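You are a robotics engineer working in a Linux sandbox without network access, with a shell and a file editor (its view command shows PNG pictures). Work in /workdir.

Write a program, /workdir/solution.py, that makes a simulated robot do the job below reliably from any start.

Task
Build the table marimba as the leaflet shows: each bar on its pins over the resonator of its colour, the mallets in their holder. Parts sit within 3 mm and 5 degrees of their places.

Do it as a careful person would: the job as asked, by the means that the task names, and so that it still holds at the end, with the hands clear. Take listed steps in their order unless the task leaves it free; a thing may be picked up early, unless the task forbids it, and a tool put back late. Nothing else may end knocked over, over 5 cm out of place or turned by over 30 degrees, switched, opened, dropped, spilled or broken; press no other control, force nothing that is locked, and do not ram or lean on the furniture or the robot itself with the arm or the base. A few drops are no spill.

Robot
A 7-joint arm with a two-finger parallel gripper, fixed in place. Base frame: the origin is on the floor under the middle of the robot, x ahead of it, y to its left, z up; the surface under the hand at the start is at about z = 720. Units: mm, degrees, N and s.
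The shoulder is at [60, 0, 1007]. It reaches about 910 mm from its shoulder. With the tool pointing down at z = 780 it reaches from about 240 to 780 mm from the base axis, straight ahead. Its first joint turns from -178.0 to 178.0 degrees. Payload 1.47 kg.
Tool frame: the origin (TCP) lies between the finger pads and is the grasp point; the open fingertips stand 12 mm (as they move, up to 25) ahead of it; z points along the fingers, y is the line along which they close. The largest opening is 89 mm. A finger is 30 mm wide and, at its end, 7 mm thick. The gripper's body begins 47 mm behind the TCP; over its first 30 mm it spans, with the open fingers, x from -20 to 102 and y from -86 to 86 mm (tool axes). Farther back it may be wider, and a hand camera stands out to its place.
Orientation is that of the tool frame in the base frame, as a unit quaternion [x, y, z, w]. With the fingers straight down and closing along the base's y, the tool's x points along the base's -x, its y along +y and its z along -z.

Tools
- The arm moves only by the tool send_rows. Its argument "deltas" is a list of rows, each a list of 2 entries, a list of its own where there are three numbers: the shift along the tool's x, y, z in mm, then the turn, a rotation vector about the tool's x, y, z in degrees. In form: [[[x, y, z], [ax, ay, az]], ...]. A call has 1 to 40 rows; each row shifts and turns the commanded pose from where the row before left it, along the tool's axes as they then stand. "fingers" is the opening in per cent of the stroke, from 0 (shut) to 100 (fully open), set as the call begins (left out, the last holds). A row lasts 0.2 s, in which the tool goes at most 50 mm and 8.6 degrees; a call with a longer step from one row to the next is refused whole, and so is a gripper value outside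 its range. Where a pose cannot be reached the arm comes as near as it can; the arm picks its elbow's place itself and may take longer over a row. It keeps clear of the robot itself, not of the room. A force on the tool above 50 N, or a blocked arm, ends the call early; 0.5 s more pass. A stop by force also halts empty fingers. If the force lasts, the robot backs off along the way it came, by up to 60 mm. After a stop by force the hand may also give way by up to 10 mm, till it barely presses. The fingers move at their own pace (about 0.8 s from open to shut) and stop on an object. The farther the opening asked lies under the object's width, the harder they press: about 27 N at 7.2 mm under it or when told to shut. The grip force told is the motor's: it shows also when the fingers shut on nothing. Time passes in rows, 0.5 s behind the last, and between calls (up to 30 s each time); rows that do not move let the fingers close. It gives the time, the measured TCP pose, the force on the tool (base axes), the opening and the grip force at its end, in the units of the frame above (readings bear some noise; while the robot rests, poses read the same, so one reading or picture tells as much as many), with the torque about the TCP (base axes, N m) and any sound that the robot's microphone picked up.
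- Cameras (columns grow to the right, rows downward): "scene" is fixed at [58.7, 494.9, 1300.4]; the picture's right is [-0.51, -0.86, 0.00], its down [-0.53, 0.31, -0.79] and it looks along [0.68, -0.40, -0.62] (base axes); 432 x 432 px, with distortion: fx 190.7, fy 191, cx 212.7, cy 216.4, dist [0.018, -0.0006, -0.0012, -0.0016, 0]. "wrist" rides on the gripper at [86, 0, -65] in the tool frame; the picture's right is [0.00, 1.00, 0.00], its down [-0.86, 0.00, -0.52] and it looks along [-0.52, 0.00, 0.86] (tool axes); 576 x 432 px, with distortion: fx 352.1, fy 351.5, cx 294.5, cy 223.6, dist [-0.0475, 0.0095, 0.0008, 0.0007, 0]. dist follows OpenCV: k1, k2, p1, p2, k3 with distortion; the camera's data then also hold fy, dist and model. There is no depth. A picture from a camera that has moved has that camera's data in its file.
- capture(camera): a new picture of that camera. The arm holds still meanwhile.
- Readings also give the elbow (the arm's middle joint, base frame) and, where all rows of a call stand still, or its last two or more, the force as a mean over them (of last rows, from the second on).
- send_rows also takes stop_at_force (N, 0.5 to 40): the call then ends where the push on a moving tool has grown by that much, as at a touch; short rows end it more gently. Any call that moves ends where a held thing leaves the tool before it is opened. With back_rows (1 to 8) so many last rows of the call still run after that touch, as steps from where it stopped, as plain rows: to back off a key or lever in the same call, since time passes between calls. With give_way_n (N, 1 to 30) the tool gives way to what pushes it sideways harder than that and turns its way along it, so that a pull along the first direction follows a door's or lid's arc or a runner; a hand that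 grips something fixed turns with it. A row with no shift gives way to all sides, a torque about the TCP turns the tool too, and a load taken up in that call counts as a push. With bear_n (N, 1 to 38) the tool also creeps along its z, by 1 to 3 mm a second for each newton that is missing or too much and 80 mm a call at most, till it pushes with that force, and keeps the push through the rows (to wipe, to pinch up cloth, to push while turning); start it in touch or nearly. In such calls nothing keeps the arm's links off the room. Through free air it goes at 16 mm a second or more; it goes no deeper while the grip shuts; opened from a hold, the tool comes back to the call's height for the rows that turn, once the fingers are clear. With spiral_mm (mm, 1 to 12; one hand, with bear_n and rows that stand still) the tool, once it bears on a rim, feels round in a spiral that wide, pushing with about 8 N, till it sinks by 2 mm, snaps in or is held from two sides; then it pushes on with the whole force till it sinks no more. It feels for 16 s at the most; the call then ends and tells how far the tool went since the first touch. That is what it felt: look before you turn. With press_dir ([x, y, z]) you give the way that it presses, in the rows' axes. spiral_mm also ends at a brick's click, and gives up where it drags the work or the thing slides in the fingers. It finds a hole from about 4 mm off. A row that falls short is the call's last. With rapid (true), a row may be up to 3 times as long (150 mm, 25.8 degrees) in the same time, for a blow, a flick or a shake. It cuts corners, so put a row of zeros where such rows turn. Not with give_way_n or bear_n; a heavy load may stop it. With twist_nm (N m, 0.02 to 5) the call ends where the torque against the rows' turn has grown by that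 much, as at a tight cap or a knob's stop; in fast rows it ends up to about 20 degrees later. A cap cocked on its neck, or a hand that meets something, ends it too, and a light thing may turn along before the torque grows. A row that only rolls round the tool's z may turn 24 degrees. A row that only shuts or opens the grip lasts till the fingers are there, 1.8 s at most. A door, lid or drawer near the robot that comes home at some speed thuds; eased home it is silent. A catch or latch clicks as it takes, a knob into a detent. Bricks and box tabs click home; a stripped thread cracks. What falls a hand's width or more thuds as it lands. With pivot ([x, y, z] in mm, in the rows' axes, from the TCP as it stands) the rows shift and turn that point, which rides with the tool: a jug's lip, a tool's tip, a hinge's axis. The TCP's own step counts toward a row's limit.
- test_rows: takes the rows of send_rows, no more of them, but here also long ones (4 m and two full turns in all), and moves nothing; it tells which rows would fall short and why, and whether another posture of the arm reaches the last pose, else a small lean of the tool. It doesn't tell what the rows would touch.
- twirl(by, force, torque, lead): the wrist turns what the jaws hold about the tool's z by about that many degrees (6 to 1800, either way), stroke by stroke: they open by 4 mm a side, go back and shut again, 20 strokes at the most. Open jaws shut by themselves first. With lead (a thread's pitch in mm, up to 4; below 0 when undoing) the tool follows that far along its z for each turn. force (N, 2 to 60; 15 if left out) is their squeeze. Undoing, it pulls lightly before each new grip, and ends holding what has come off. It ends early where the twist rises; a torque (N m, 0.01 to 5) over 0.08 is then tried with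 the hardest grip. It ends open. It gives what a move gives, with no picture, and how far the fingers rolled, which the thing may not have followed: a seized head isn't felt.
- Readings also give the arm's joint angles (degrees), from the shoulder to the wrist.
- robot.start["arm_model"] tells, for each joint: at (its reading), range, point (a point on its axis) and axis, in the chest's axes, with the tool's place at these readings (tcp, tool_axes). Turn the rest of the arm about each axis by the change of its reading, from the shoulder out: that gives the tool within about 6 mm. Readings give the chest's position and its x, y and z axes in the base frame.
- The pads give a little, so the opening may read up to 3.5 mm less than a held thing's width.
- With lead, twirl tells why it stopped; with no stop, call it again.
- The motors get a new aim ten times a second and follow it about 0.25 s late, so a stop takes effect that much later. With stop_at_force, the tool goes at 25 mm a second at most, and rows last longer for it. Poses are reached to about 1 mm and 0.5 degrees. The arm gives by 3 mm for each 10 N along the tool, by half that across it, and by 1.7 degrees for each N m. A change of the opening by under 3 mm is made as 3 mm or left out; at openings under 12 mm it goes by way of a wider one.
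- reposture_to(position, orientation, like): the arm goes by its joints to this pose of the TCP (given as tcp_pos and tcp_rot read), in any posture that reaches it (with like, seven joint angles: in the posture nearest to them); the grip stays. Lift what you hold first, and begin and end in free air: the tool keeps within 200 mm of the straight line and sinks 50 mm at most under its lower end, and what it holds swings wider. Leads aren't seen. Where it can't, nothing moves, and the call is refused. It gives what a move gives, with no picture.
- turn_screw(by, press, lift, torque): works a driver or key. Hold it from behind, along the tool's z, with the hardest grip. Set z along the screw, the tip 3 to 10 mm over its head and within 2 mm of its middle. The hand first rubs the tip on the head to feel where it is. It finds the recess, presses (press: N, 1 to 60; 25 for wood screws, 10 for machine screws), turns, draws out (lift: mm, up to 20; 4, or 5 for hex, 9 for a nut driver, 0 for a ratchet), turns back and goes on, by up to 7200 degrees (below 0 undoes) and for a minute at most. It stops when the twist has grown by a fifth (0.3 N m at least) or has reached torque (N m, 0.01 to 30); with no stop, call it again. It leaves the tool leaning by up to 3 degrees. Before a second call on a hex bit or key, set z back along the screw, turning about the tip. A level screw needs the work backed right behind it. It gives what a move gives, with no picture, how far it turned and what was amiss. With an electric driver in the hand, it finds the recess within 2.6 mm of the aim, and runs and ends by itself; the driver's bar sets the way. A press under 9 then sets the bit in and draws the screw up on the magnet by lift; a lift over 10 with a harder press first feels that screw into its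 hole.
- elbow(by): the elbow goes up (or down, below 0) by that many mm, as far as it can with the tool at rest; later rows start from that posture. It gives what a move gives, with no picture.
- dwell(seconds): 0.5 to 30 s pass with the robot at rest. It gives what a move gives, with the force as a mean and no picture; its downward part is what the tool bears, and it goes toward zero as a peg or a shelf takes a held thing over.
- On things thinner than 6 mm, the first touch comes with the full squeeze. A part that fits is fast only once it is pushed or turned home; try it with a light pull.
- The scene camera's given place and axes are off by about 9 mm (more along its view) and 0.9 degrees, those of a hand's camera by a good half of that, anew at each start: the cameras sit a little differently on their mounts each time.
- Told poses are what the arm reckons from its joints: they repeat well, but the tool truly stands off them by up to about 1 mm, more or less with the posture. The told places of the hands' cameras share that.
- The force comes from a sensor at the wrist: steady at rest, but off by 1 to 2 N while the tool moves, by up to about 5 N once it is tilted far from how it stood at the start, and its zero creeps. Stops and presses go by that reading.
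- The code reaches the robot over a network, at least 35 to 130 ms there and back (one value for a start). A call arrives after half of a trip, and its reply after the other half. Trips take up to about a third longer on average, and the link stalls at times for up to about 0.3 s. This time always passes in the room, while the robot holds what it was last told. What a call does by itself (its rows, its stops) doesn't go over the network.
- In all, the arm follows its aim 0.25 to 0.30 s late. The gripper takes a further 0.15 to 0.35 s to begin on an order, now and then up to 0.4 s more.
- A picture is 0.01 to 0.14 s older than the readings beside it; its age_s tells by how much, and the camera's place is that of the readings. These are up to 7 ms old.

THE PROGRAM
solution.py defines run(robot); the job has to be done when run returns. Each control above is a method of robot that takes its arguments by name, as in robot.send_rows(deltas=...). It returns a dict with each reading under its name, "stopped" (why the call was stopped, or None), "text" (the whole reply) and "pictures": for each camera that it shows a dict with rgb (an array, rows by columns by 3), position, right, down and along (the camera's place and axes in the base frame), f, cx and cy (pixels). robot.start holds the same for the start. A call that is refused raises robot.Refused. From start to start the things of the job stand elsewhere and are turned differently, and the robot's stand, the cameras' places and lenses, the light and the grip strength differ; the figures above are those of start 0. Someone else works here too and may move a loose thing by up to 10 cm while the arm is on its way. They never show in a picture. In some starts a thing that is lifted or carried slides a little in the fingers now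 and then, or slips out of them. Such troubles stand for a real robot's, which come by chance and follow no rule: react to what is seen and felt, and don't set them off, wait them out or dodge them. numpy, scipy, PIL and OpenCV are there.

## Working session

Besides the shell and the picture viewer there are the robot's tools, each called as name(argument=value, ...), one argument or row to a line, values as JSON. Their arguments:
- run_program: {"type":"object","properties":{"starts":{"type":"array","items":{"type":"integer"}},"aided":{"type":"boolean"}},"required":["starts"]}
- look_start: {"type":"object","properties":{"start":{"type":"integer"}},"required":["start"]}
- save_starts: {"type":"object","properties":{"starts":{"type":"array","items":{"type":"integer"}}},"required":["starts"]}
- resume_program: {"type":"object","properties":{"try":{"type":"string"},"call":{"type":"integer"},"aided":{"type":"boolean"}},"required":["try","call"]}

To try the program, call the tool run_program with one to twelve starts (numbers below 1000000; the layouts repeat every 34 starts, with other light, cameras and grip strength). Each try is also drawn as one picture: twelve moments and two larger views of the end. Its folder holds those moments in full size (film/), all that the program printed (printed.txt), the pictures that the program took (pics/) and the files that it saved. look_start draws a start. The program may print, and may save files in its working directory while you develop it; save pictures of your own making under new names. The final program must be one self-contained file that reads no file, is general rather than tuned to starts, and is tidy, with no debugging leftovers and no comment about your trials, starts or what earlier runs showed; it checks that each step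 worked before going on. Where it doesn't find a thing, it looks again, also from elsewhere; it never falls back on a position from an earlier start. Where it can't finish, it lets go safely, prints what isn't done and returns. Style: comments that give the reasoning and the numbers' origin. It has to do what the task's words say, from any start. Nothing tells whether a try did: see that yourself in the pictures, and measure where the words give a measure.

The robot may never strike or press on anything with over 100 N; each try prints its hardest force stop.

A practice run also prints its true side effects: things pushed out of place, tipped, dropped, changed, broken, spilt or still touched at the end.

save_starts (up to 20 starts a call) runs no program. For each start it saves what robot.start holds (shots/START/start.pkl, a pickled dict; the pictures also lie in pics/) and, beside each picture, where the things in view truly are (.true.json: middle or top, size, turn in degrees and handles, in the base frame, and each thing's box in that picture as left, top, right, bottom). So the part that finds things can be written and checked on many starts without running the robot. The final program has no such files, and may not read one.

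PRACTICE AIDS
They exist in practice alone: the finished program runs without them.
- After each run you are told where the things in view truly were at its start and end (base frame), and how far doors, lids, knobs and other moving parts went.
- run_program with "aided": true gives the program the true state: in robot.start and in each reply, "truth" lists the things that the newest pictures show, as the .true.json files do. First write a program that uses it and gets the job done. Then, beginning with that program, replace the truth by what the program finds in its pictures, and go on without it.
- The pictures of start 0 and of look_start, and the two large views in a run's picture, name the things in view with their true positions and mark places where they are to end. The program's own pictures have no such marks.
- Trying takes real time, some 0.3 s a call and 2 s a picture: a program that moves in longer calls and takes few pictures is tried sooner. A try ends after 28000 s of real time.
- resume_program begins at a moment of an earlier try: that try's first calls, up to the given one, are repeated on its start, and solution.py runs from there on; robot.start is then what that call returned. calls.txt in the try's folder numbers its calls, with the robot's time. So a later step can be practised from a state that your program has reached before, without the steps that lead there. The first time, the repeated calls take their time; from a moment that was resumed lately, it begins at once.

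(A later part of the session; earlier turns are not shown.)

```bash
cd /workdir && cat src/c_seeing.py
```

```text
# ------------------------------------------------------------------------------------------------ seeing

# The wrist camera's told place on the tool, as in the task; its axes are right, down and along.
MOUNT = pose((86.25, 0, -64.65), rot(-31.12 * Y) @ rot(90 * Z))

# Per paint: hue in degrees, its tolerance, the range of saturation and the range of brightness.
TINTS = {"red": (1, 6, 0.4, 1, 0.28, 1), "orange": (32, 5, 0.45, 1, 0.5, 1), "yellow": (54, 6, 0.4, 1, 0.45, 1),
         "green": (115, 20, 0.25, 1, 0.2, 1), "teal": (176, 14, 0.3, 1, 0.25, 1), "blue": (227, 12, 0.25, 1, 0.18, 1),
         "purple": (288, 18, 0.22, 1, 0.18, 1), "rosewood": (11, 7, 0.25, 0.9, 0.07, 0.78),
         "mahogany": (25, 5, 0.35, 0.7, 0.4, 1), "pale": (44, 14, 0.12, 0.75, 0.3, 1),
         "felt": (2, 7, 0.45, 0.9, 0.35, 0.85), "black": (0, 360, 0, 1, 0, 0.3), "grey": (0, 360, 0, 0.18, 0.3, 1),
         "paper": (0, 360, 0, 0.15, 0.55, 1)}


def facing(points, normals, eye):
    """The cosine between each normal and the way to the eye, or to each of several eyes."""
    distance = np.sqrt((eye ** 2).sum(-1, keepdims=True) - 2 * eye @ points.T + (points ** 2).sum(1))
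    return (eye @ normals.T - (points * normals).sum(1)) / distance


def edges_showing(edges, eye):
    """Which edge samples face the eye. A face seen all but edge on blurs its two edges into one: they are left out."""
    one, other = facing(edges[:, :3], edges[:, 6:9], eye), facing(edges[:, :3], edges[:, 9:12], eye)
    sharp = (np.maximum(one, other) > 0.1) & (abs(np.minimum(one, other) - 0.03) > 0.025)
    return np.where(edges[:, 12] > 0, one * other < 0, sharp)


def spots_showing(spots, eye):
    return facing(spots[:, :3], spots[:, 3:6], eye) > 0.25


class Picture:
    """A picture of the wrist camera. mount_error is the camera's true pose in its told one."""

    def __init__(self, data, opening, mount_error):
        self.rgb = np.asarray(data["rgb"], np.float32)
        self.focal = np.array([data["f"], data.get("fy", data["f"])])
        self.centre = np.array([data["cx"], data["cy"]])
        self.dist = np.array(data.get("dist", np.zeros(5)), float)
        self.size = np.array(self.rgb.shape[1::-1])
        axes = Rotation.from_matrix(np.c_[data["right"], data["down"], data["along"]]).as_matrix()
        self.told = pose(data["position"], axes)
        self.tool = self.told @ inverse(MOUNT)
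        self.camera = self.told @ mount_error
        self.fingers = finger_boxes(opening).grown(0.8).at(self.tool)
        self._paints = self._slopes = None

    @property
    def eye(self):
        return self.camera[:3, 3]

    def project(self, points):
        """Pixels of points, and which of them lie in the picture."""
        x, y, depth = (self.camera[:3, :3].T @ (points - self.eye).reshape(-1, 3).T).astype(np.float32)
        x, y = x / np.maximum(depth, 1), y / np.maximum(depth, 1)
        k1, k2, p1, p2, k3, fx, fy, cx, cy = np.r_[self.dist, self.focal, self.centre].tolist()
        r2 = np.minimum(x * x + y * y, 2)
        gain = 1 + r2 * (k1 + r2 * (k2 + r2 * k3)) + 2 * p1 * y + 2 * p2 * x
        column, row = (x * gain + p2 * r2) * fx + cx, (y * gain + p1 * r2) * fy + cy
        inside = (depth > 20) & (column > 3) & (row > 3) & (column < self.size[0] - 4) & (row < self.size[1] - 4)
        return np.c_[column, row].reshape(*points.shape[:-1], 2), inside.reshape(points.shape[:-1])

    def rays(self, pixels):
        matrix = np.array([[self.focal[0], 0, self.centre[0]], [0, self.focal[1], self.centre[1]], [0, 0, 1]])
        flat = cv2.undistortPoints(np.asarray(pixels, float).reshape(-1, 1, 2), matrix, self.dist)[:, 0]
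        return unit(np.c_[flat, np.ones(len(flat))] @ self.camera[:3, :3].T)

    def sees(self, points, boxes):
        return self.project(points)[1] & ~Boxes.join([boxes, self.fingers]).hide(self.eye, points)

    def clear_down_to(self, height, boxes):
        """The pixels through which the camera sees down to a height, worked out on an 8 pixel grid."""
        columns, rows = np.meshgrid(*(np.arange(4, size, 8) for size in self.size))
        rays = self.rays(np.c_[columns.ravel(), rows.ravel()])
        ends = self.eye + rays * np.clip((height - self.eye[2]) / np.minimum(rays[:, 2:], -0.1), 1, None)
        clear = ~Boxes.join([boxes, self.fingers]).hide(self.eye, ends).reshape(columns.shape)
        return cv2.resize(clear.astype(np.uint8), tuple(self.size), interpolation=cv2.INTER_NEAREST) > 0

    @property
    def paints(self):
        """Per paint, a map of how well each pixel agrees with it, from 0 to 1."""
        if self._paints is None:
            hue, saturation, value = cv2.split(cv2.cvtColor(cv2.GaussianBlur(self.rgb / 255, (0, 0), 0.8),
                                                            cv2.COLOR_RGB2HSV))
            maps = []
            for name in PAINTS:
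                middle, width, s0, s1, v0, v1 = TINTS[name]
                off = np.maximum(abs((hue - middle + 180) % 360 - 180) - width, 0) / 3
                if name == "orange":        # shade turns it towards red, and glare towards yellow
                    off[(saturation > 0.72) & (value > 0.45) & (hue > 19) & (hue < middle)] = 0
                    off[(value > 0.985) & (hue > middle) & (hue < 53)] = 0
                off += (np.maximum(np.where(value > 0.985, s0 / 2, s0) - saturation, 0) +
                        np.maximum(saturation - s1, 0)) / 0.1
                off += (np.maximum(v0 - value, 0) + np.maximum(value - v1, 0)) / 0.1
                maps.append(np.exp(-off * off).astype(np.float16))
            self._paints = np.array(maps)
        return self._paints

    @property
    def slopes(self):
        """Per direction (8 of them), a map of how much the colour steps that way within about 3 pixels."""
        if self._slopes is None:
            soft = cv2.GaussianBlur(self.rgb, (0, 0), 1.0)
            across, down = (cv2.Sobel(soft, cv2.CV_32F, *order, scale=1 / 8) for order in ((1, 0), (0, 1)))
            xx, xy, yy = ((one * other).sum(2) for one, other in ((across, across), (across, down), (down, down)))
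            strength = np.minimum(np.sqrt(xx + yy) / 16, 1)
            way = np.arctan2(2 * xy, xx - yy) / 2
            self._slopes = np.array([cv2.GaussianBlur(cv2.dilate(strength * np.cos(way - np.pi * k / 8) ** 8,
                                                                 np.ones((3, 3))), (0, 0), 1.5)
                                     for k in range(8)], np.float16)
        return self._slopes

    def edge_points(self, edges, at, boxes):
        """Of a shape's edge samples, those in sight: their index, pixel and normal in the picture."""
        points = apply(at, edges[:, :3])
        index = np.nonzero(edges_showing(edges, apply(inverse(at), self.eye)))[0]
        index = index[self.sees(points[index], boxes)]
        pixels = self.project(points[index])[0]
        tangents = unit(self.project(points[index] + edges[index, 3:6] @ at[:3, :3].T)[0] - pixels)
        return index, pixels, tangents[:, ::-1] * (1, -1)

    def find_edges(self, pixels, normals, reach):
        """Along each normal, the offset to the best colour step within reach pixels (nan if there is none)."""
        if not len(pixels):
            return np.zeros(0)
        steps = np.arange(-reach - 1, reach + 1.01, 0.5)
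        line = pixels[:, None] + steps[:, None] * normals[:, None]
        aside = normals[:, None, ::-1] * (1, -1)
        profile = sum(cv2.remap(self.rgb, (line + k * aside).astype(np.float32), None, cv2.INTER_CUBIC,
                                borderMode=cv2.BORDER_REPLICATE) for k in (-1, 0, 1)) / 3
        # Steps are taken relative to the brightness, so that edges in shade count as well.
        slope = np.linalg.norm(profile[:, 2:] - profile[:, :-2], axis=2)
        contrast = slope[:, 1:-1] / (0.35 + profile[:, 2:-2].max(2) / 255)
        peak = (slope[:, 1:-1] >= slope[:, 2:]) & (slope[:, 1:-1] >= slope[:, :-2]) & (contrast > 9)
        merit = peak * np.minimum(contrast, 40) * np.exp(-(steps[2:-2] / reach) ** 2)
        rows, best = np.arange(len(pixels)), merit.argmax(1)
        before, top, after = (slope[rows, best + k] for k in range(3))
        offset = steps[best + 2] + 0.25 * (before - after) / np.minimum(before - 2 * top + after, -1e-6)
        return np.where(merit.max(1) > 0, offset, np.nan)

    def measure(self, shape, at, boxes, reach):
        """Edge samples found in the picture: their places, how far off each is (pixels), and how that
        changes as the point moves (pixels per mm, base axes)."""
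        index, pixels, normals = self.edge_points(shape.edges, at, boxes)
        offset = self.find_edges(pixels, normals, reach)
        found = np.isfinite(offset)
        points = apply(at, shape.edges[index[found], :3])
        local = (points - self.eye) @ self.camera[:3, :3]
        scaled = normals[found] * self.focal / local[:, 2:]
        change = np.c_[scaled, -(scaled * local[:, :2]).sum(1) / local[:, 2]] @ self.camera[:3, :3].T
        return points, offset[found], change


def pose_rows(points, change, origin, axes=np.eye(3)):
    """How edge offsets change with a shift (mm) and a turn (degrees) about origin, both along axes."""
    return np.c_[change @ axes, np.radians(np.cross(points - origin, change)) @ axes]


def robust_step(rows, offsets, reach, stiffness, pull):
    """A Gauss-Newton step that heeds outliers little; a prior of that stiffness pulls it towards pull."""
    step = np.zeros(rows.shape[1])
    for scale in (0.7, 0.4, 0.25):
        weight = 1 / (1 + ((offsets - rows @ step) / (scale * reach)) ** 2)
        step = np.linalg.solve(rows.T @ (rows * weight[:, None]) + np.diag(stiffness),
                               rows.T @ (weight * offsets) + stiffness * pull)
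    return step


LOOSE = (8, 8, 8, 10, 10, 10)               # how far a pose may stray from its guess: mm along, degrees about
LEVEL = (8, 8, 2, 0.05, 0.05, 5)            # the same for a thing that stands on the table
FINE = (3, 2, 2)                            # search widths in pixels, one per round, from a good guess
WIDE = (7, 6, 4, 4, 3, 2, 2)


def fit(shape, guess, pictures, boxes, reaches=WIDE, play=LOOSE, axes=np.eye(3)):
    """Moves a shape till its edges lie on those of the pictures."""
    at = guess
    for reach in reaches:
        hiding = Boxes.join([boxes, shape.boxes.at(at)])
        points, offsets, change = (np.concatenate(part) for part in
                                   zip(*(picture.measure(shape, at, hiding, reach) for picture in pictures)))
        pull = (np.array(difference(at, guess)) @ axes).ravel()
        step = robust_step(pose_rows(points, change, at[:3, 3], axes), offsets, reach,
                           1 / np.square(play, dtype=float), pull)
        at = nudge(at, axes @ step[:3], axes @ step[3:])
    return at


class Match:
    """How well pictures bear out a shape at a pose: shares of its edges and paints that are found."""

    def __init__(self, shape, at, pictures, boxes, within=1.0):
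        hiding = Boxes.join([boxes, shape.boxes.at(at)])
        hits, agreement, names = [], [], []
        points = apply(at, shape.spots[:, :3])
        for picture in pictures:
            _, pixels, normals = picture.edge_points(shape.edges, at, hiding)
            hits.append(np.nan_to_num(abs(picture.find_edges(pixels, normals, 2)), nan=9) < within)
            showing = spots_showing(shape.spots, apply(inverse(at), picture.eye))
            index = np.nonzero(showing & picture.sees(points, hiding))[0]
            column, row = np.rint(picture.project(points[index])[0]).astype(int).T
            names.append(shape.spots[index, 6].astype(int))
            agreement.append(picture.paints[names[-1], row, column].astype(float))
        hits, agreement, names = (np.concatenate(part) for part in (hits, agreement, names))
        self.count = len(hits)
        self.edges = hits.sum() / (len(hits) + 4)
        # The shape's first paint is the one that tells it from others; out of sight, it counts as doubtful.
        shares = [agreement[names == name].mean() for name in set(names) if (names == name).sum() > 2]
        self.paint = min(shares + [1.0 if (names == shape.spots[0, 6]).sum() > 2 else 0.2])
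        self.score = self.edges + 0.4 * self.paint
        # A thing that is there shows over two thirds of its edges; by chance, up to about half are found.
        self.good = self.score > 0.92 and self.paint > 0.15


class Search:
    """A quick and forgiving Match for many poses at once, all of them about the given height."""

    def __init__(self, shape, pictures, boxes, height):
        self.shape, self.pictures, self.boxes = shape, pictures, boxes
        samples = 200 if shape.edges[:, 12].all() else 80       # of a round thing's edges few show at a time
        self.edges = shape.edges[np.random.default_rng(0).permutation(len(shape.edges))[:samples]]
        self.clear = [picture.clear_down_to(height + 35, boxes) for picture in pictures]

    def scores(self, poses):
        if len(poses) > 2000:
            return np.concatenate([self.scores(poses[k:k + 2000]) for k in range(0, len(poses), 2000)])
        edges, spots, sums = self.edges, self.shape.spots, np.zeros((4, len(poses)))
        for picture, clear in zip(self.pictures, self.clear):
            eyes = np.einsum("ni,nij->nj", picture.eye - poses[:, :3, 3], poses[:, :3, :3])

            def look(points, showing):
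                pixels, inside = picture.project(apply(poses, points))
                column, row = np.moveaxis(np.rint(pixels * inside[..., None]).astype(int), -1, 0)
                return pixels, row, column, showing & inside & clear[row, column]

            pixels, row, column, seen = look(edges[:, :3], edges_showing(edges, eyes))
            tangent = picture.project(apply(poses, edges[:, :3] + edges[:, 3:6]))[0] - pixels
            way = np.rint(np.arctan2(tangent[..., 0], -tangent[..., 1]) * 8 / np.pi).astype(int) % 8
            sums[:2] += (picture.slopes[way, row, column] * seen).sum(1, dtype=float), seen.sum(1)
            _, row, column, seen = look(spots[:, :3], spots_showing(spots, eyes))
            sums[2:] += (picture.paints[spots[:, 6].astype(int), row, column] * seen).sum(1, dtype=float), seen.sum(1)
        return sums[0] / (sums[1] + 8) + sums[2] / (sums[3] + 4)

    def best(self, poses, spread=(4, 4, 4, 6, 6, 6), keep=5):
        """The best few of the guesses that differ, each bettered by random trials (spread: mm, degrees)."""
        corners = apply(poses, self.shape.corners)
        scores, chosen = self.scores(poses), []
        while len(chosen) < keep and scores.max() > 0:
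            chosen.append(scores.argmax())
            scores[np.linalg.norm(corners - corners[chosen[-1]], axis=2).max(1) < 15] = 0
        poses, random = poses[chosen or [0]], np.random.default_rng(0)
        for scale in (1, 1, 0.6, 0.35):
            steps = random.normal(size=(60, 6)) * spread * scale
            steps[0] = 0
            trials = np.repeat(poses[:, None], len(steps), 1)
            trials[..., :3, :3] = Rotation.from_rotvec(steps[:, 3:], degrees=True).as_matrix() @ trials[..., :3, :3]
            trials[..., :3, 3] += steps[:, :3]
            scores = self.scores(trials.reshape(-1, 4, 4)).reshape(len(poses), -1)
            poses = trials[np.arange(len(poses)), scores.argmax(1)]
        return poses[np.argsort(-scores.max(1))], -np.sort(-scores.max(1))


def spread_over(places, turns):
    """Every one of the places with every one of the rotation matrices."""
    poses = np.tile(np.eye(4), (len(places), len(turns), 1, 1))
    poses[..., :3, :3], poses[..., :3, 3] = np.array(turns), np.array(places)[:, None]
    return poses.reshape(-1, 4, 4)


def lattice(*values):
    return np.array(list(itertools.product(*values)), float)


def find_frame(picture, near, reach, yaws):
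    """The frame's pose as one picture has it, looked for within reach of a pose, and its Match."""
    steps = np.arange(-reach, reach + 1, 4.0)
    search = Search(FRAME, [picture], NOTHING, TABLE_Z + RACK_TOP)
    guesses = spread_over(near[:3, 3] + lattice(steps, steps, [0]), [rot(yaw * Z) @ near[:3, :3] for yaw in yaws])
    fits = [fit(FRAME, guess, [picture], NOTHING, play=(10, 10, 10, 0.7, 0.7, 2))
            for guess in search.best(guesses, (3, 3, 5, 0, 0, 1), keep=3)[0]]
    return max(((at, Match(FRAME, at, [picture], NOTHING)) for at in fits), key=lambda pair: pair[1].score)


def calibrate(at, pictures):
    """Fits the frame's pose and the camera's seat on its mount together, to pictures from several sides.

    Each told camera pose may be off by itself too, by up to a millimetre. The mount is off by about 5 mm
    and half a degree, as the task says: too far for the edge search, so each picture is first lined up
    with the frame by itself. Gives the pose and the mount's error, or None.
    """
    used, own, mount_error = [], [], np.eye(4)
    for picture in pictures:
        picture.camera = picture.told
        seen_at, match = find_frame(picture, at, 24, [0])
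        if match.edges > 0.75 and match.count > 80:
            error = inverse(picture.told) @ at @ inverse(seen_at) @ picture.told
            used.append(picture)
            own.append(np.r_[error[:3, 3], rot_vector(error[:3, :3])])
    if len(used) < 3:
        return None
    own = np.array(own)
    play = np.r_[20, 20, 5, 0.05, 0.05, 5, 8, 8, 8, 1, 1, 1, np.tile([0.4] * 3 + [0.07] * 3, len(used))]
    for reach in (4, 4, 3, 3, 2, 2):
        rows, offsets = [], []
        for k, picture in enumerate(used):
            picture.camera = picture.told @ pose(own[k, :3], rot(own[k, 3:])) @ mount_error
            points, offset, change = picture.measure(FRAME, at, FRAME.boxes.at(at), reach)
            row = np.zeros((len(points), len(play)))
            row[:, :6] = pose_rows(points, change, at[:3, 3])
            row[:, 6:12] = row[:, 12 + 6 * k:18 + 6 * k] = -pose_rows(points, change, picture.eye,
                                                                      picture.camera[:3, :3])
            rows.append(row)
            offsets.append(offset)
        pull = -np.r_[0, 0, at[2, 3] - TABLE_Z, rot_vector(at[:3, :3])[:2], 0,
                      mount_error[:3, 3], rot_vector(mount_error[:3, :3]), own.ravel()]
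        step = robust_step(np.vstack(rows), np.concatenate(offsets), reach, 1 / play ** 2, pull)
        at = nudge(at, step[:3], step[3:6])
        mount_error = mount_error @ pose(step[6:9], rot(step[9:12]))
        own += step[12:].reshape(-1, 6)
    for picture in pictures:
        if picture not in used:
            picture.camera = picture.told @ mount_error
    return (at, mount_error) if Match(FRAME, at, used, NOTHING).edges > 0.8 else None
```

```bash
cd /workdir && cat src/d_finding.py
```

```text
# ----------------------------------------------------------------------------------------------- finding


class Part:
    """One of the kit's loose parts: its shape, where it was last seen (or None) and whether it is built in."""

    def __init__(self, kind, shape, colour=None):
        self.kind, self.shape, self.colour = kind, shape, colour
        self.name = f"{colour} {kind}" if colour in COLOURS else kind
        self.at, self.done = None, False
        self.grips = self.seen = self.origin = None
        self.moves = 0

    def ways_to_lie(self):
        """Rotations that the part may rest in, near enough for a search to take over."""
        if self.kind == "bar":
            return [rot(yaw * Z) @ rot(pitch * Y) @ rot(roll * X)
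                    for yaw, pitch, roll in lattice(range(0, 180, 9), (-9, 0, 9), (-22, 0, 22, 90))]
        rolls = range(0, 90, 15) if self.kind == "resonator" else [0]
        standing = [rot(tip * X) @ rot(roll * Z) for tip in (0, 180) for roll in rolls]
        return standing + [rot(yaw * Z) @ rot(tilt * Y) for yaw, tilt in lattice(range(0, 360, 10), (8, 72, 88, 104))]


def patch_rays(picture, paint):
    """The rays to the patches of a paint, each patch's width and area per mm of its distance, and its purity.

    Paint is purer than wood of the same hue, and black purer than shade: cutting at several levels of purity
    parts a patch from such neighbours in any light.
    """
    soft = cv2.GaussianBlur(picture.rgb, (0, 0), 0.8) / 255
    purity = 0.9 - 3 * soft.max(2) if paint == "black" else np.ptp(soft, axis=2)
    rows = [np.zeros((0, 6))]
    for level in (0, 0.3, 0.42, 0.54, 0.66):
        mask = (picture.paints[PAINTS.index(paint)] > 0.5) & (purity > level)
        _, labels, stats, _ = cv2.connectedComponentsWithStats(mask.astype(np.uint8))
        mean = np.bincount(labels.ravel(), purity.ravel()) / np.maximum(stats[:, 4], 1)
        rows.append(np.c_[stats, mean][1:][stats[1:, 4] > 25])
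    rows = np.vstack(rows)
    rows = rows[rows[:, 4] > 0.25 * rows[:, 2:4].max(1) ** 2]       # not a streak
    rays = picture.rays(rows[:, :2] + (rows[:, 2:4] - 1) / 2) if len(rows) else np.zeros((0, 3))
    return rays, rows[:, 2:4].max(1) / picture.focal[0], rows[:, 4] / picture.focal[0] ** 2, rows[:, 5]


def colour_seeds(paint, pictures, boxes, around, reach):
    """Where rays to patches of a paint meet, within reach of a place, each with one of its rays; likeliest first."""
    patches = [patch_rays(picture, paint) for picture in pictures]
    heights = TABLE_Z + np.arange(6, 230, 3.0)
    seeds = []
    for picture, found in zip(pictures, patches):
        for ray, width, area, purity in zip(*found):
            depth = (heights - picture.eye[2]) / min(ray[2], -0.1)
            points = picture.eye + depth[:, None] * ray
            # A band, a collar, a head or half a bar shows as a patch 12 to 80 mm across.
            points = points[(area * depth ** 2 > 70) & (width * depth > 12) & (width * depth < 80) & (depth > 60) &
                            (np.linalg.norm(points[:, :2] - around[:2], axis=1) < reach)]
            if not len(points):
                continue
            votes = np.zeros((2, len(points)))
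            for other, (rays, *_) in zip(pictures, patches):
                miss = np.linalg.norm(np.cross((points - other.eye)[:, None], rays), axis=2).min(1, initial=99)
                vote = np.exp(-(miss / 9) ** 2)
                votes += vote, np.maximum(other.sees(points, boxes), vote)
            merit = votes[0] / (votes[1] + 1)
            seeds.append((merit.max() + purity * (paint in COLOURS), points[merit.argmax()], ray))
    chosen = []
    for _, point, ray in sorted(seeds, key=lambda seed: -seed[0]):
        if all(np.linalg.norm(point - other) > 14 for other, _ in chosen):
            chosen.append((point, ray))
    return chosen[:8 if paint in COLOURS else 24]


def colour_guesses(part, paint, seed, ray):
    """The part with its painted spot at the seed, or farther along the ray so that it rests on table or tray."""
    guesses = spread_over([seed - 3 * Z], part.ways_to_lie())
    if part.kind == "resonator":
        guesses = guesses @ pose(COLLAR / 2 * Z)
    if paint == "rosewood":             # the patch is the wood on one side of the band
        guesses = np.concatenate([guesses @ pose(end * (part.shape.length / 4 + 6) * X) for end in (1, -1)])
    above = part.shape.boxes.lowest(guesses) - TABLE_Z - TRAY_TOP / 2
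    resting = guesses.copy()
    resting[:, :3, 3] += above[:, None] * ray / -min(ray[2], -0.1)
    return np.concatenate([guesses[above > -12], resting])


def line_guesses(part, pictures, around, reach):
    """Poses of a rail or the panel along each long straight edge in the pictures."""
    # Each way to lie: the roll about the part's length, its middle's height and its upper edges' height.
    ways = [(0, 7, 14), (90, 7, 14), (-90, 7, 14)] if part.kind == "rail" else [(0, 24, 48), (90, 3, 6)]
    guesses = []
    for picture in pictures:
        outline = cv2.Canny(cv2.GaussianBlur(picture.rgb, (0, 0), 0.8).astype(np.uint8), 50, 110)
        lines = cv2.HoughLinesP(outline, 1, np.pi / 360, 50, minLineLength=70, maxLineGap=8)
        for ends, (roll, middle, top), floor in itertools.product([] if lines is None else lines, ways, (0, TRAY_TOP)):
            rays = picture.rays(ends)
            one, other = picture.eye + rays * (TABLE_Z + floor + top - picture.eye[2]) / np.minimum(rays[:, 2:], -0.1)
            slack = (part.shape.length - np.linalg.norm(other - one)) / 2
            if not -10 < slack < 130:
                continue
            along = unit(other - one)
            axes = np.c_[along, np.cross(Z, along), Z]
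            side = abs(part.shape.corners[0] @ rot(roll * X)[1]) if roll else abs(part.shape.corners[0, 1])
            offsets = lattice(np.arange(-max(slack, 0) - 4, max(slack, 0) + 5, 8), (-side, side), [middle - top])
            guesses.append(spread_over((one + other) / 2 + offsets @ axes.T, [axes @ rot(roll * X)]))
    guesses = np.concatenate(guesses) if guesses else np.zeros((0, 4, 4))
    return guesses[np.linalg.norm(guesses[:, :2, 3] - around[:2], axis=1) < reach]


def nearest_views(pictures, place, boxes, most=3):
    """The nearest few pictures that have a clear sight of a place."""
    probe = place + lattice((-15, 15), (-15, 15), [15])
    able = [picture for picture in pictures if picture.sees(probe, boxes).sum() > 1]
    return sorted(able, key=lambda picture: np.linalg.norm(picture.eye - place))[:most]


def settle(part, guess, pictures, boxes, play=LOOSE, reaches=WIDE):
    """Fits a loose part and settles what pictures leave open. Gives the pose and its Match."""
    at = fit(part.shape, guess, pictures, boxes, reaches, play)
    if part.kind == "bar" and at[2, 2] < 0:
        at = at @ turn(180 * X)         # both faces look alike
    if part.kind == "mallet":           # its roll is free: x is made level
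        level = unit(np.cross(Y if at[2, 2] > 0.9 else Z, at[:3, 2]))
        at = pose(at[:3, 3], np.c_[level, np.cross(at[:3, 2], level), at[:3, 2]])
    match = Match(part.shape, at, pictures, boxes)
    # What seems nearly level most likely is level, and rests on what is under it. From above, the lean of a
    # tube on its point is hardest to tell, but it can hardly have one. A mallet does lean in its hole.
    axis = abs(at[2, :3]).argmax()
    up = at[:3, axis] * np.sign(at[2, axis])
    leans = part.kind == "mallet"
    if angle(up, Z) < (18 if axis == 2 and part.kind in ("resonator", "mallet") else 3):
        level = at if leans else nudge(at, 0 * Z, angle(up, Z) * unit(np.cross(up, Z)))
        steps = boxes.tops_near(at[:3, 3], part.shape.length / 2) - part.shape.boxes.lowest(level)
        step = min(steps, key=abs, default=9)
        rests = abs(step) < (4.4 if leans else 2.5)
        level = fit(part.shape, nudge(level, rests * step * Z), pictures, boxes, WIDE[3:],
                    (*play[:2], 0.03 if rests else play[2], *[2 if leans else 0.02] * 2, 10))
        other = Match(part.shape, level, pictures, boxes)
        if other.edges > match.edges - 0.1:
            return level, other
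    return at, match


def find(part, pictures, boxes, around, reach):
    """The poses within reach of a place that the pictures bear out for a part, each with its Match."""
    def tried(groups):
        rough = []
        for guesses, views, spread in groups:
            if views and len(guesses):
                search = Search(part.shape, views, boxes, np.median(guesses[:, 2, 3]))
                rough += zip(*search.best(guesses, spread, 14 if len(groups) == 1 else 3))
        rough = [(guess, nearest_views(pictures, guess[:3, 3], boxes, 4))
                 for guess, _ in sorted(rough, key=lambda pair: -pair[1])[:14]]
        fits = [settle(part, guess, views, boxes) for guess, views in rough if views]
        return [(at, match) for at, match in fits if match.good and part.shape.boxes.lowest(at) > TABLE_Z - 6]

    if part.kind in ("rail", "panel"):
        views = nearest_views(pictures, around, boxes, 5) or pictures
        return tried([(line_guesses(part, views, around, reach), views, (5, 5, 2, 1, 1, 1))])
    # Glare can wash a colour out; a resonator's black mouth and a bar's dark wood still show then.
    for paint in [part.colour] + {"resonator": ["black"], "bar": ["rosewood"], "mallet": []}[part.kind]:
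        found = tried([(colour_guesses(part, paint, seed, ray), nearest_views(pictures, seed, boxes), (4, 4, 4, 6, 6, 6))
                       for seed, ray in colour_seeds(paint, pictures, boxes, around, reach)])
        if found:
            break
    return found


def leanings(upright):
    """The poses of a mallet in a hole: 1.8 mm of play over 30 mm let it lean by 3.5 degrees."""
    leans = [rot(lean) for lean in lattice(np.arange(-3.6, 4, 0.9), np.arange(-3.6, 4, 0.9), [0])]
    return upright @ spread_over([-132 * Z], leans) @ pose(132 * Z)


def packed(part, frame, pictures, boxes):
    """The same as find, for the places that the tray has for rails, panel and mallets."""
    if part.kind == "mallet":
        groups = [leanings(frame @ pose((x, -430, TRAY_TOP + 147))) for x in (15, -55)]
    else:
        places = {"rail": [(-168, -5, TRAY_TOP + 7), (-210, -5, TRAY_TOP + 7)], "panel": [(-124, -5, TRAY_TOP + 24)]}
        groups = [frame @ spread_over([place], [rot(90 * Z)]) for place in places.get(part.kind, [])]
    found = []
    for guesses in groups:
        views = nearest_views(pictures, guesses[0, :3, 3], boxes, 4)
        if views:
            scores = Search(part.shape, views, boxes, guesses[0, 2, 3]).scores(guesses)
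            found.append(settle(part, guesses[scores.argmax()], views, boxes))
    return [(at, match) for at, match in found if match.score > 1.1]


def find_leaflet(frame, pictures):
    """The leaflet stands behind the frame and leans away from it. Gives its pose and its Match."""
    boxes = FRAME.boxes.at(frame)
    guesses = frame @ spread_over(lattice(np.arange(90, 330, 8), np.arange(-300, 301, 10), [0]),
                                  [rot(yaw * Z) @ rot(LEAFLET_LEAN * Y) for yaw in range(-24, 25, 3)])
    guess = Search(LEAFLET, pictures, boxes, TABLE_Z).best(guesses, (4, 4, 1, 0, 0, 1), 4)[0][0]
    at = fit(LEAFLET, guess, pictures, boxes, play=(10, 10, 3, 0.3, 2, 5))
    return at, Match(LEAFLET, at, pictures, boxes, within=2)


def kit():
    return ([Part("resonator", resonator_shape(colour), colour) for colour in COLOURS] +
            [Part("panel", panel_shape())] + [Part("rail", rail_shape()) for _ in range(2)] +
            [Part("bar", bar_shape(colour), colour) for colour in COLOURS] +
            [Part("mallet", mallet_shape(), "black") for _ in range(2)])
```

```bash
cd /workdir && cat src/e_arm.py
```

```text
# --------------------------------------------------------------------------------------------------- arm

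STILL = [[0, 0, 0], [0, 0, 0]]


class Trouble(Exception):
    """A step did not work out. The job looks again and tries anew."""


def between(start, end, share):
    shift, vector = difference(start, end)
    return nudge(start, share * shift, share * vector)


def raised(matrix, height):
    return nudge(matrix, height * Z)


def rows_along(way):
    steps = [inverse(one) @ other for one, other in zip(way, way[1:])]
    return [[step[:3, 3].tolist(), rot_vector(step[:3, :3]).tolist()] for step in steps]


class Arm:
    """The arm's kinematics, the pose last commanded (aim) and the latest readings."""

    def __init__(self, robot):
        self.robot, self.reading = robot, robot.start
        model, chest = robot.start["arm_model"], np.array(robot.start["chest position"])
        self.zero, self.points, self.axes = np.array(model["at"]), model["point"] + chest, unit(np.array(model["axis"]))
        self.tip = pose(model["tcp"] + chest, Rotation.from_matrix(np.transpose(model["tool_axes"])).as_matrix())
        # The model is good to 6 mm; near full stretch that is some 8 degrees of the elbow.
        self.limits = np.array(model["range"]) + np.outer((4, 4, 4, 9, 4, 4, 4), (1, -1))
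        self.aim = self.tool

    @property
    def tool(self):
        return pose(self.reading["tcp_pos"], Rotation.from_quat(self.reading["tcp_rot"]).as_matrix())

    @property
    def joints(self):
        return np.array(self.reading["joint angles"], float)

    @property
    def opening(self):
        return self.reading["grip_width"]

    def chain(self, joints):
        """The tool's pose, and a point on each joint's axis and its direction, at these joint angles."""
        carried, points, axes = np.eye(4), [], []
        for point, axis, by in zip(self.points, self.axes, joints - self.zero):
            points.append(apply(carried, point))
            axes.append(carried[:3, :3] @ axis)
            turned = rot(by * axis)
            carried = carried @ pose(point - turned @ point, turned)
        return carried @ self.tip, np.array(points), np.array(axes)

    def solve(self, target, joints):
        """Joint angles near the given ones that reach a pose, or None. The third joint, the spare one, stays."""
        joints = np.array(joints, float)
        for _ in range(30):
            tool, points, axes = self.chain(joints)
            shift, vector = difference(tool, target)
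            error = np.r_[shift, 300 * np.radians(vector)]      # a turn counts as at a lever of 300 mm
            if np.linalg.norm(error) < 1:
                return joints
            jacobian = np.c_[np.cross(axes, tool[:3, 3] - points), 300 * axes].T * (1, 1, 0, 1, 1, 1, 1)
            step = np.degrees(jacobian.T @ np.linalg.solve(jacobian @ jacobian.T + 100 * np.eye(6), error))
            joints += step * min(1, 25 / abs(step).max())
        return None

    def allows(self, joints):
        return joints is not None and (joints > self.limits[:, 0]).all() and (joints < self.limits[:, 1]).all()

    def posture(self, path):
        """The joint angles at each pose of a path that the arm can follow with its elbow up, or None."""
        target = path[0]
        wrist = apply(target, -247 * Z) - self.points[0]        # the wrist's joints lie 247 mm behind the TCP
        if np.linalg.norm(wrist) > 720:
            return None
        for swing in (0, 35, -35):
            joints = np.array([np.degrees(np.arctan2(wrist[1], wrist[0])) - swing / 3, 10, swing, 90, 0, 70, 0])
            roll = self.chain(joints)[0][:3, :3].T @ target[:3, :3]
            joints[6] = np.degrees(np.arctan2(roll[1, 0] - roll[0, 1], roll[0, 0] + roll[1, 1]))
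            joints = self.solve(target, joints)
            if joints is None:
                return None
            joints[6] = (joints[6] + 180) % 360 - 180
            along = [joints]
            while self.allows(along[-1]) and len(along) < len(path):
                along.append(self.solve(path[len(along)], along[-1]))
            if self.allows(along[-1]):
                return np.array(along)
        return None

    def forearm(self, joints):
        """A box round the forearm, which is some 110 mm thick."""
        _, points, axes = self.chain(joints)
        return Boxes.of([(-55, 55, -60, 60, -330, 50)]).at(
            pose(points[5], np.c_[np.cross(axes[5], axes[4]), axes[5], axes[4]]))

    def send(self, rows, **options):
        try:
            self.reading = self.robot.send_rows(deltas=rows, **options)
        except self.robot.Refused as refusal:
            raise Trouble(f"a move was refused: {refusal}") from refusal
        return self.reading["stopped"]

    def slide(self, *targets, step=30.0, feel=None):
        """Goes in straight lines through poses, step mm a row. Says whether it got through.

        With feel it ends where the force has grown by that many N.
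        """
        way = [self.aim]
        for target in targets:
            far, turned = apart(way[-1], target)
            count, start = max(1, int(np.ceil(max(far / step, turned / 6) - 0.01))), way[-1]
            way += [between(start, target, share) for share in np.arange(1, count + 1) / count]
        rows = rows_along(way)
        for first in range(0, len(rows), 40):
            if self.send(rows[first:first + 40], **({"stop_at_force": feel} if feel else {})):
                self.aim = self.tool
                if feel:        # a touch leaves the aim on the line, as far along as the tool got
                    line = way[-1][:3, 3] - way[0][:3, 3]
                    self.aim = between(way[0], way[-1], (self.tool[:3, 3] - way[0][:3, 3]) @ line / (line @ line))
                return False
        self.aim = targets[-1]
        return True

    def press(self, seconds, **manner):
        """Bears straight down with 8 N, then eases off: the arm gives by 2.4 mm under that force."""
        stopped = self.send([STILL] * round(seconds / 0.2), bear_n=8, press_dir=(-Z @ self.aim[:3, :3]).tolist(), **manner)
        if not stopped:
            self.send(rows_along([self.aim, raised(self.aim, 2)]))
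        self.aim = self.tool

    def draw_up(self, height):
        """Rises slowly and gives way sideways, so that a part leaves a close hole without jamming in it."""
        count = int(np.clip(height / 3, 1, 40))
        self.send(rows_along([raised(self.aim, up) for up in np.linspace(0, height, count + 1)]), give_way_n=2)
        self.aim = self.tool

    def swing(self, target, joints):
        """Goes to a pose by the joints."""
        try:
            self.reading = self.robot.reposture_to(position=target[:3, 3].tolist(), like=joints.tolist(),
                                                   orientation=Rotation.from_matrix(target[:3, :3]).as_quat().tolist())
        except self.robot.Refused:
            return False
        self.aim = self.tool if self.reading["stopped"] else target
        return not self.reading["stopped"]

    def close_gently(self):
        """Shuts the fingers and lets the hand centre itself on a part that cannot come to meet it."""
        self.send([STILL] * 9, fingers=0, give_way_n=1.5)
        self.aim = self.tool

    def fingers(self, opening):
        """Sets the opening in mm; the stroke is 89 mm, and the fingers end 0.4 mm short of what is asked."""
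        self.send([STILL], fingers=float(np.clip((opening + 0.4) / 0.89, 0, 100)) if opening else 0)
```

```bash
cd /workdir && cat src/f_grips.py
```

```text
# ------------------------------------------------------------------------------------------------- grips

STEEPEST = 66       # the tool's greatest tilt, in degrees: flatter, the hand meets the table
LOOK_BACK = 75      # how far back from a grip the camera looks at the part: it is then in the picture's middle
LIFT = 45           # takes a part out of the tray's deepest socket, 30 mm
HOVER = 12          # how high a part is held over what takes it, for a look
LET_GO = 6          # the fingers open by this much to let go: 3 mm a side fits between collars, 13 mm apart


def grips_on(shape, block, across, anchors, depths):
    """Grips on two opposite faces of a block of a shape (a row for Boxes.of), which close along axis across.

    The fingertips pass each of the anchors by each of the depths, from all sides round that axis.
    Gives the width, the tool's poses in the part's frame and a cost that falls with the pads' hold.
    """
    block, closing = np.reshape(block, (3, 2)), np.eye(3)[across]
    width = np.ptp(block[across])
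    square_on = np.c_[np.cross(closing, -Z), closing, -Z] if across < 2 else np.c_[Y, Z, X]
    turns = [square_on @ rot(tilt * Y) @ rot(flip * Z) for tilt in range(0, 360, 10) for flip in (0, 180)]
    offsets = lattice((-7, 0, 7), [0], np.array(depths) - fingertip(width))
    holds = (spread_over(anchors, turns)[:, None] @ spread_over(offsets, [np.eye(3)])).reshape(-1, 4, 4)
    face = lattice(*([0] if axis == across else np.arange(low + 1, high, 2) for axis, (low, high) in enumerate(block)))
    local = np.einsum("nki,nij->nkj", face - holds[:, None, :3, 3], holds[:, :3, :3]) - fingertip(width) * Z
    touched = (abs(local[..., 0]) < 15) & (local[..., 2] < 0) & (local[..., 2] > -30)
    area = 4.0 * touched.sum(1) + 1e-6
    lever = np.linalg.norm(4 * touched @ face / area[:, None] - shape.corners.mean(0), axis=1)
    cost = 250 / area + (lever / 60) ** 2 + 0.1 * np.tile(abs(offsets[:, 0]) > 0, len(holds) // len(offsets))
    able = area > 50
    able[able] = hand_boxes(width + 1).gaps(shape.boxes, holds[able], 1) > 0
    return width, holds[able], cost[able]


def grips(part):
    """The families of grips on a part."""
    shape = part.shape
    if part.kind == "resonator":
        tube = (-13, 13, -13, 13, 20 - shape.length, -COLLAR)
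        return ([grips_on(shape, (-16, 16, -16, 16, -COLLAR, 0), across, [-6 * Z], (0, 3, 6, 10)) for across in (0, 1)] +
                [grips_on(shape, tube, across, [-32 * Z, -48 * Z], (0, 6)) for across in (0, 1)])
    if part.kind == "bar":
        half = shape.length / 2
        return [grips_on(shape, (-half, half, -14, 14, -6, 6), 1, np.outer((0, -18, 18, -36, 36), X),
                         (-3.8, -1, 1, 3))]
    if part.kind == "rail":
        return [grips_on(shape, (-184, 184, -7, 7, -7, 7), 1, np.outer((0, -40, 40), X), (-3.4, -1.5, 1, 3.5))]
    if part.kind == "panel":
        board = (-169, 169, -3, 3, -24, 24)
        return [grips_on(shape, board, 1, np.outer((0, -40, 40), X), (-6, 0)),
                grips_on(shape, board, 2, [0 * X], (1,))]
    width, holds, cost = grips_on(shape, (-12, 12, -12, 12, -12, 12), 0, [0 * Z], (8, 14))
    rolls = range(0, 180, 30)           # a mallet's head is round
    return [(width, np.concatenate([turn(roll * Z) @ holds for roll in rolls]), np.tile(cost, len(rolls)))]


def seats(part, frame, side):
    """The poses in which a part is in its place, all alike to the eye. Of twins, side 1 is the farther one."""
    y = PITCH * (3 - COLOURS.index(part.colour)) if part.colour in COLOURS else 0
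    place, yaw, symmetry = {
        "resonator": ((0, y, RACK_TOP + COLLAR + 1.5), 0, 90),
        "panel": ((SLOT_X, 0, SLOT_FLOOR + 24), 90, 180),
        "rail": ((side * RAIL_X, 0, WALL_TOP + 7), 90 - side * np.degrees(np.arctan(RAIL_SLOPE)), 180),
        "bar": ((0, y, WALL_TOP + 14 + 6), 0, 180),
        "mallet": ((side * HOLDER_X, HOLDER_Y, HOLDER_TOP - HOLDER_DEPTH + 147), 0, 30)}[part.kind]
    turns = [rot((yaw + more) * Z) @ rot(flip * X) for more in range(0, 360, symmetry)
             for flip in ((0, 180) if part.kind == "panel" else (0,))]
    return frame @ spread_over([place], turns)


def way_in(part):
    """How far a part goes down from where it first meets what takes it, to its seat."""
    return {"resonator": part.shape.length - COLLAR, "panel": WALL_TOP - SLOT_FLOOR, "rail": DOWEL_TOP - WALL_TOP,
            "bar": PIN, "mallet": HOLDER_DEPTH}[part.kind]


def tilts(poses):
    return np.degrees(np.arccos(np.clip(-poses[..., 2, 2], -1, 1)))


class Planner:
    """Chooses how to grip a part so that the hand is free where it takes it and where it puts it."""

    def __init__(self, arm, fixed, loose, unknown):
        self.arm, self.fixed, self.loose, self.unknown = arm, fixed, loose, unknown

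    def crowding(self, paths, opening):
        """A cost for how near the hand comes to things along each path (n, k, 4, 4); infinite if too near.

        The fingers go by feel, so at a price they may come close to fixed things. Loose things, which a
        touch topples, and the hand's bulk, which is less well known, get more room.
        """
        fingers = finger_boxes(opening)
        hand = Boxes.join([fingers.pick(fingers.middle[:, 2] > -15), fingers.pick(fingers.middle[:, 2] <= -15).grown(2),
                           PALM.grown(3)])
        gaps = np.full((2, len(paths)), 20.0)
        for k in range(paths.shape[1]):
            for gap, boxes in zip(gaps, (self.fixed, self.loose)):
                able = (gaps[0] > 0.3) & (gaps[1] > 2.5)
                gap[able] = np.minimum(gap[able], hand.gaps(boxes, paths[able, k], 20))
        able = (gaps[0] > 0.3) & (gaps[1] > 2.5)
        cost = np.full(len(paths), np.inf)
        cost[able] = (1.5 * np.exp((1.3 - gaps[0, able]) / 2) + 4 * (gaps[0, able] < 1.3) +
                      3 * np.exp((2.5 - gaps[1, able]) / 4) + 0.5 * (hand.gaps(self.unknown, paths[able, 0], 1) < 0))
        return cost

    def strain(self, path):
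        """A cost for the arm's posture along a path; infinite if it cannot follow it or the forearm hits."""
        joints = self.arm.posture(path)
        if joints is None or self.arm.forearm(joints[0]).gaps(Boxes.join([self.fixed, self.loose]), np.eye(4))[0] < 10:
            return np.inf
        spare = np.minimum(joints - self.arm.limits[:, 0], self.arm.limits[:, 1] - joints).min()
        return np.exp(-spare / 8) + 0.3 * (joints[0, 6] / 170) ** 2 + abs(joints[0, 2]) / 70

    def takings(self, at, width, holds):
        """For each grip on a part at a pose: its path (grip, way down, way up), its cost and the best opening."""
        tools = at @ holds
        paths = np.stack([tools @ pose(-back * Z) for back in (0, LOOK_BACK / 3, 2 * LOOK_BACK / 3, LOOK_BACK)] +
                         [pose(up * Z) @ tools for up in (LIFT / 2, LIFT)], 1)
        cost, openings = np.where(tilts(tools) < STEEPEST, (tilts(tools) / 40) ** 2, np.inf), np.full(len(holds), 14.0)
        able = np.isfinite(cost)
        cost[able] += self.crowding(paths[able][:, [0, 4, 5]], width) / 2
        able = np.isfinite(cost)
        # Seven millimetres a side forgive any error of sight; where room is short, half of that will do.
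        wide, narrow = (self.crowding(paths[able, :4], width + more) / 2 for more in (14, 7))
        cost[able] += np.minimum(wide, narrow + 0.5)
        openings[able] = np.where(wide < narrow + 0.5, 14, 7)
        return paths, cost, width + openings

    def puttings(self, goals, drops, rise, width, holds):
        """For each grip and each goal: the cost, and the least of the drops that leaves the fingers room."""
        tools = goals[None] @ holds[:, None]
        cost, drop = np.full(tools.shape[:2], np.inf), np.zeros(tools.shape[:2])
        able = tilts(tools) < STEEPEST
        for height in drops:
            paths = np.stack([pose(up * Z) @ tools[able] for up in (height, height + 25, rise)], 1)
            trial = np.full_like(cost, np.inf)
            trial[able] = self.crowding(paths, width + LET_GO) + (tilts(tools[able]) / 40) ** 2 + (height > 0) + height / 8
            drop[trial < cost] = height
            cost = np.minimum(cost, trial)
        return cost, drop

    def choose(self, at, families, places):
        """The cheapest Plan to bring a part from a pose (None: it is in the hand) to one of its Places, or None."""
        options, (goals, drops, rise, _) = [], places
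        for width, holds, cost in families:
            able = (tilts(goals[None] @ holds[:, None]) < STEEPEST).any(1)
            holds, cost = holds[able], cost[able]
            paths, openings = [None] * len(holds), np.zeros(len(holds))
            if at is not None:
                paths, taking, openings = self.takings(at, width, holds)
                cost = cost + taking
            able = np.argsort(cost)[:min(400, np.isfinite(cost).sum())]
            putting, drop = self.puttings(goals, drops, rise, width, holds[able])
            for row, goal in zip(*np.nonzero(np.isfinite(putting))):
                k = able[row]
                options.append(Plan(cost[k] + putting[row, goal], width, openings[k], holds[k], paths[k], goals[goal],
                                    drop[row, goal]))
        best, strains = None, {}
        for plan in sorted(options, key=lambda option: option.cost)[:1500]:
            if best and plan.cost > best.cost - 0.1:
                break
            tool, cost = plan.goal @ plan.hold, plan.cost
            for path in ([] if at is None else [plan.path[[0, 3, 5]]]) + [np.array([tool, raised(tool, rise)])]:
                key = np.r_[path[0, :3, 3] / 12, path[0, :3, :3].ravel() * 20].round().tobytes()    # near poses share it
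                if key not in strains and cost < np.inf:
                    strains[key] = self.strain(path)
                cost += strains.get(key, np.inf)
            if cost < (best.cost if best else np.inf):
                best = plan._replace(cost=cost)
        return best


Plan = collections.namedtuple("Plan", "cost width opening hold path goal drop")
# Where a part may go, the heights it may drop from, the height of the way in, and whether that is its seat.
Places = collections.namedtuple("Places", "goals drops rise final")
```

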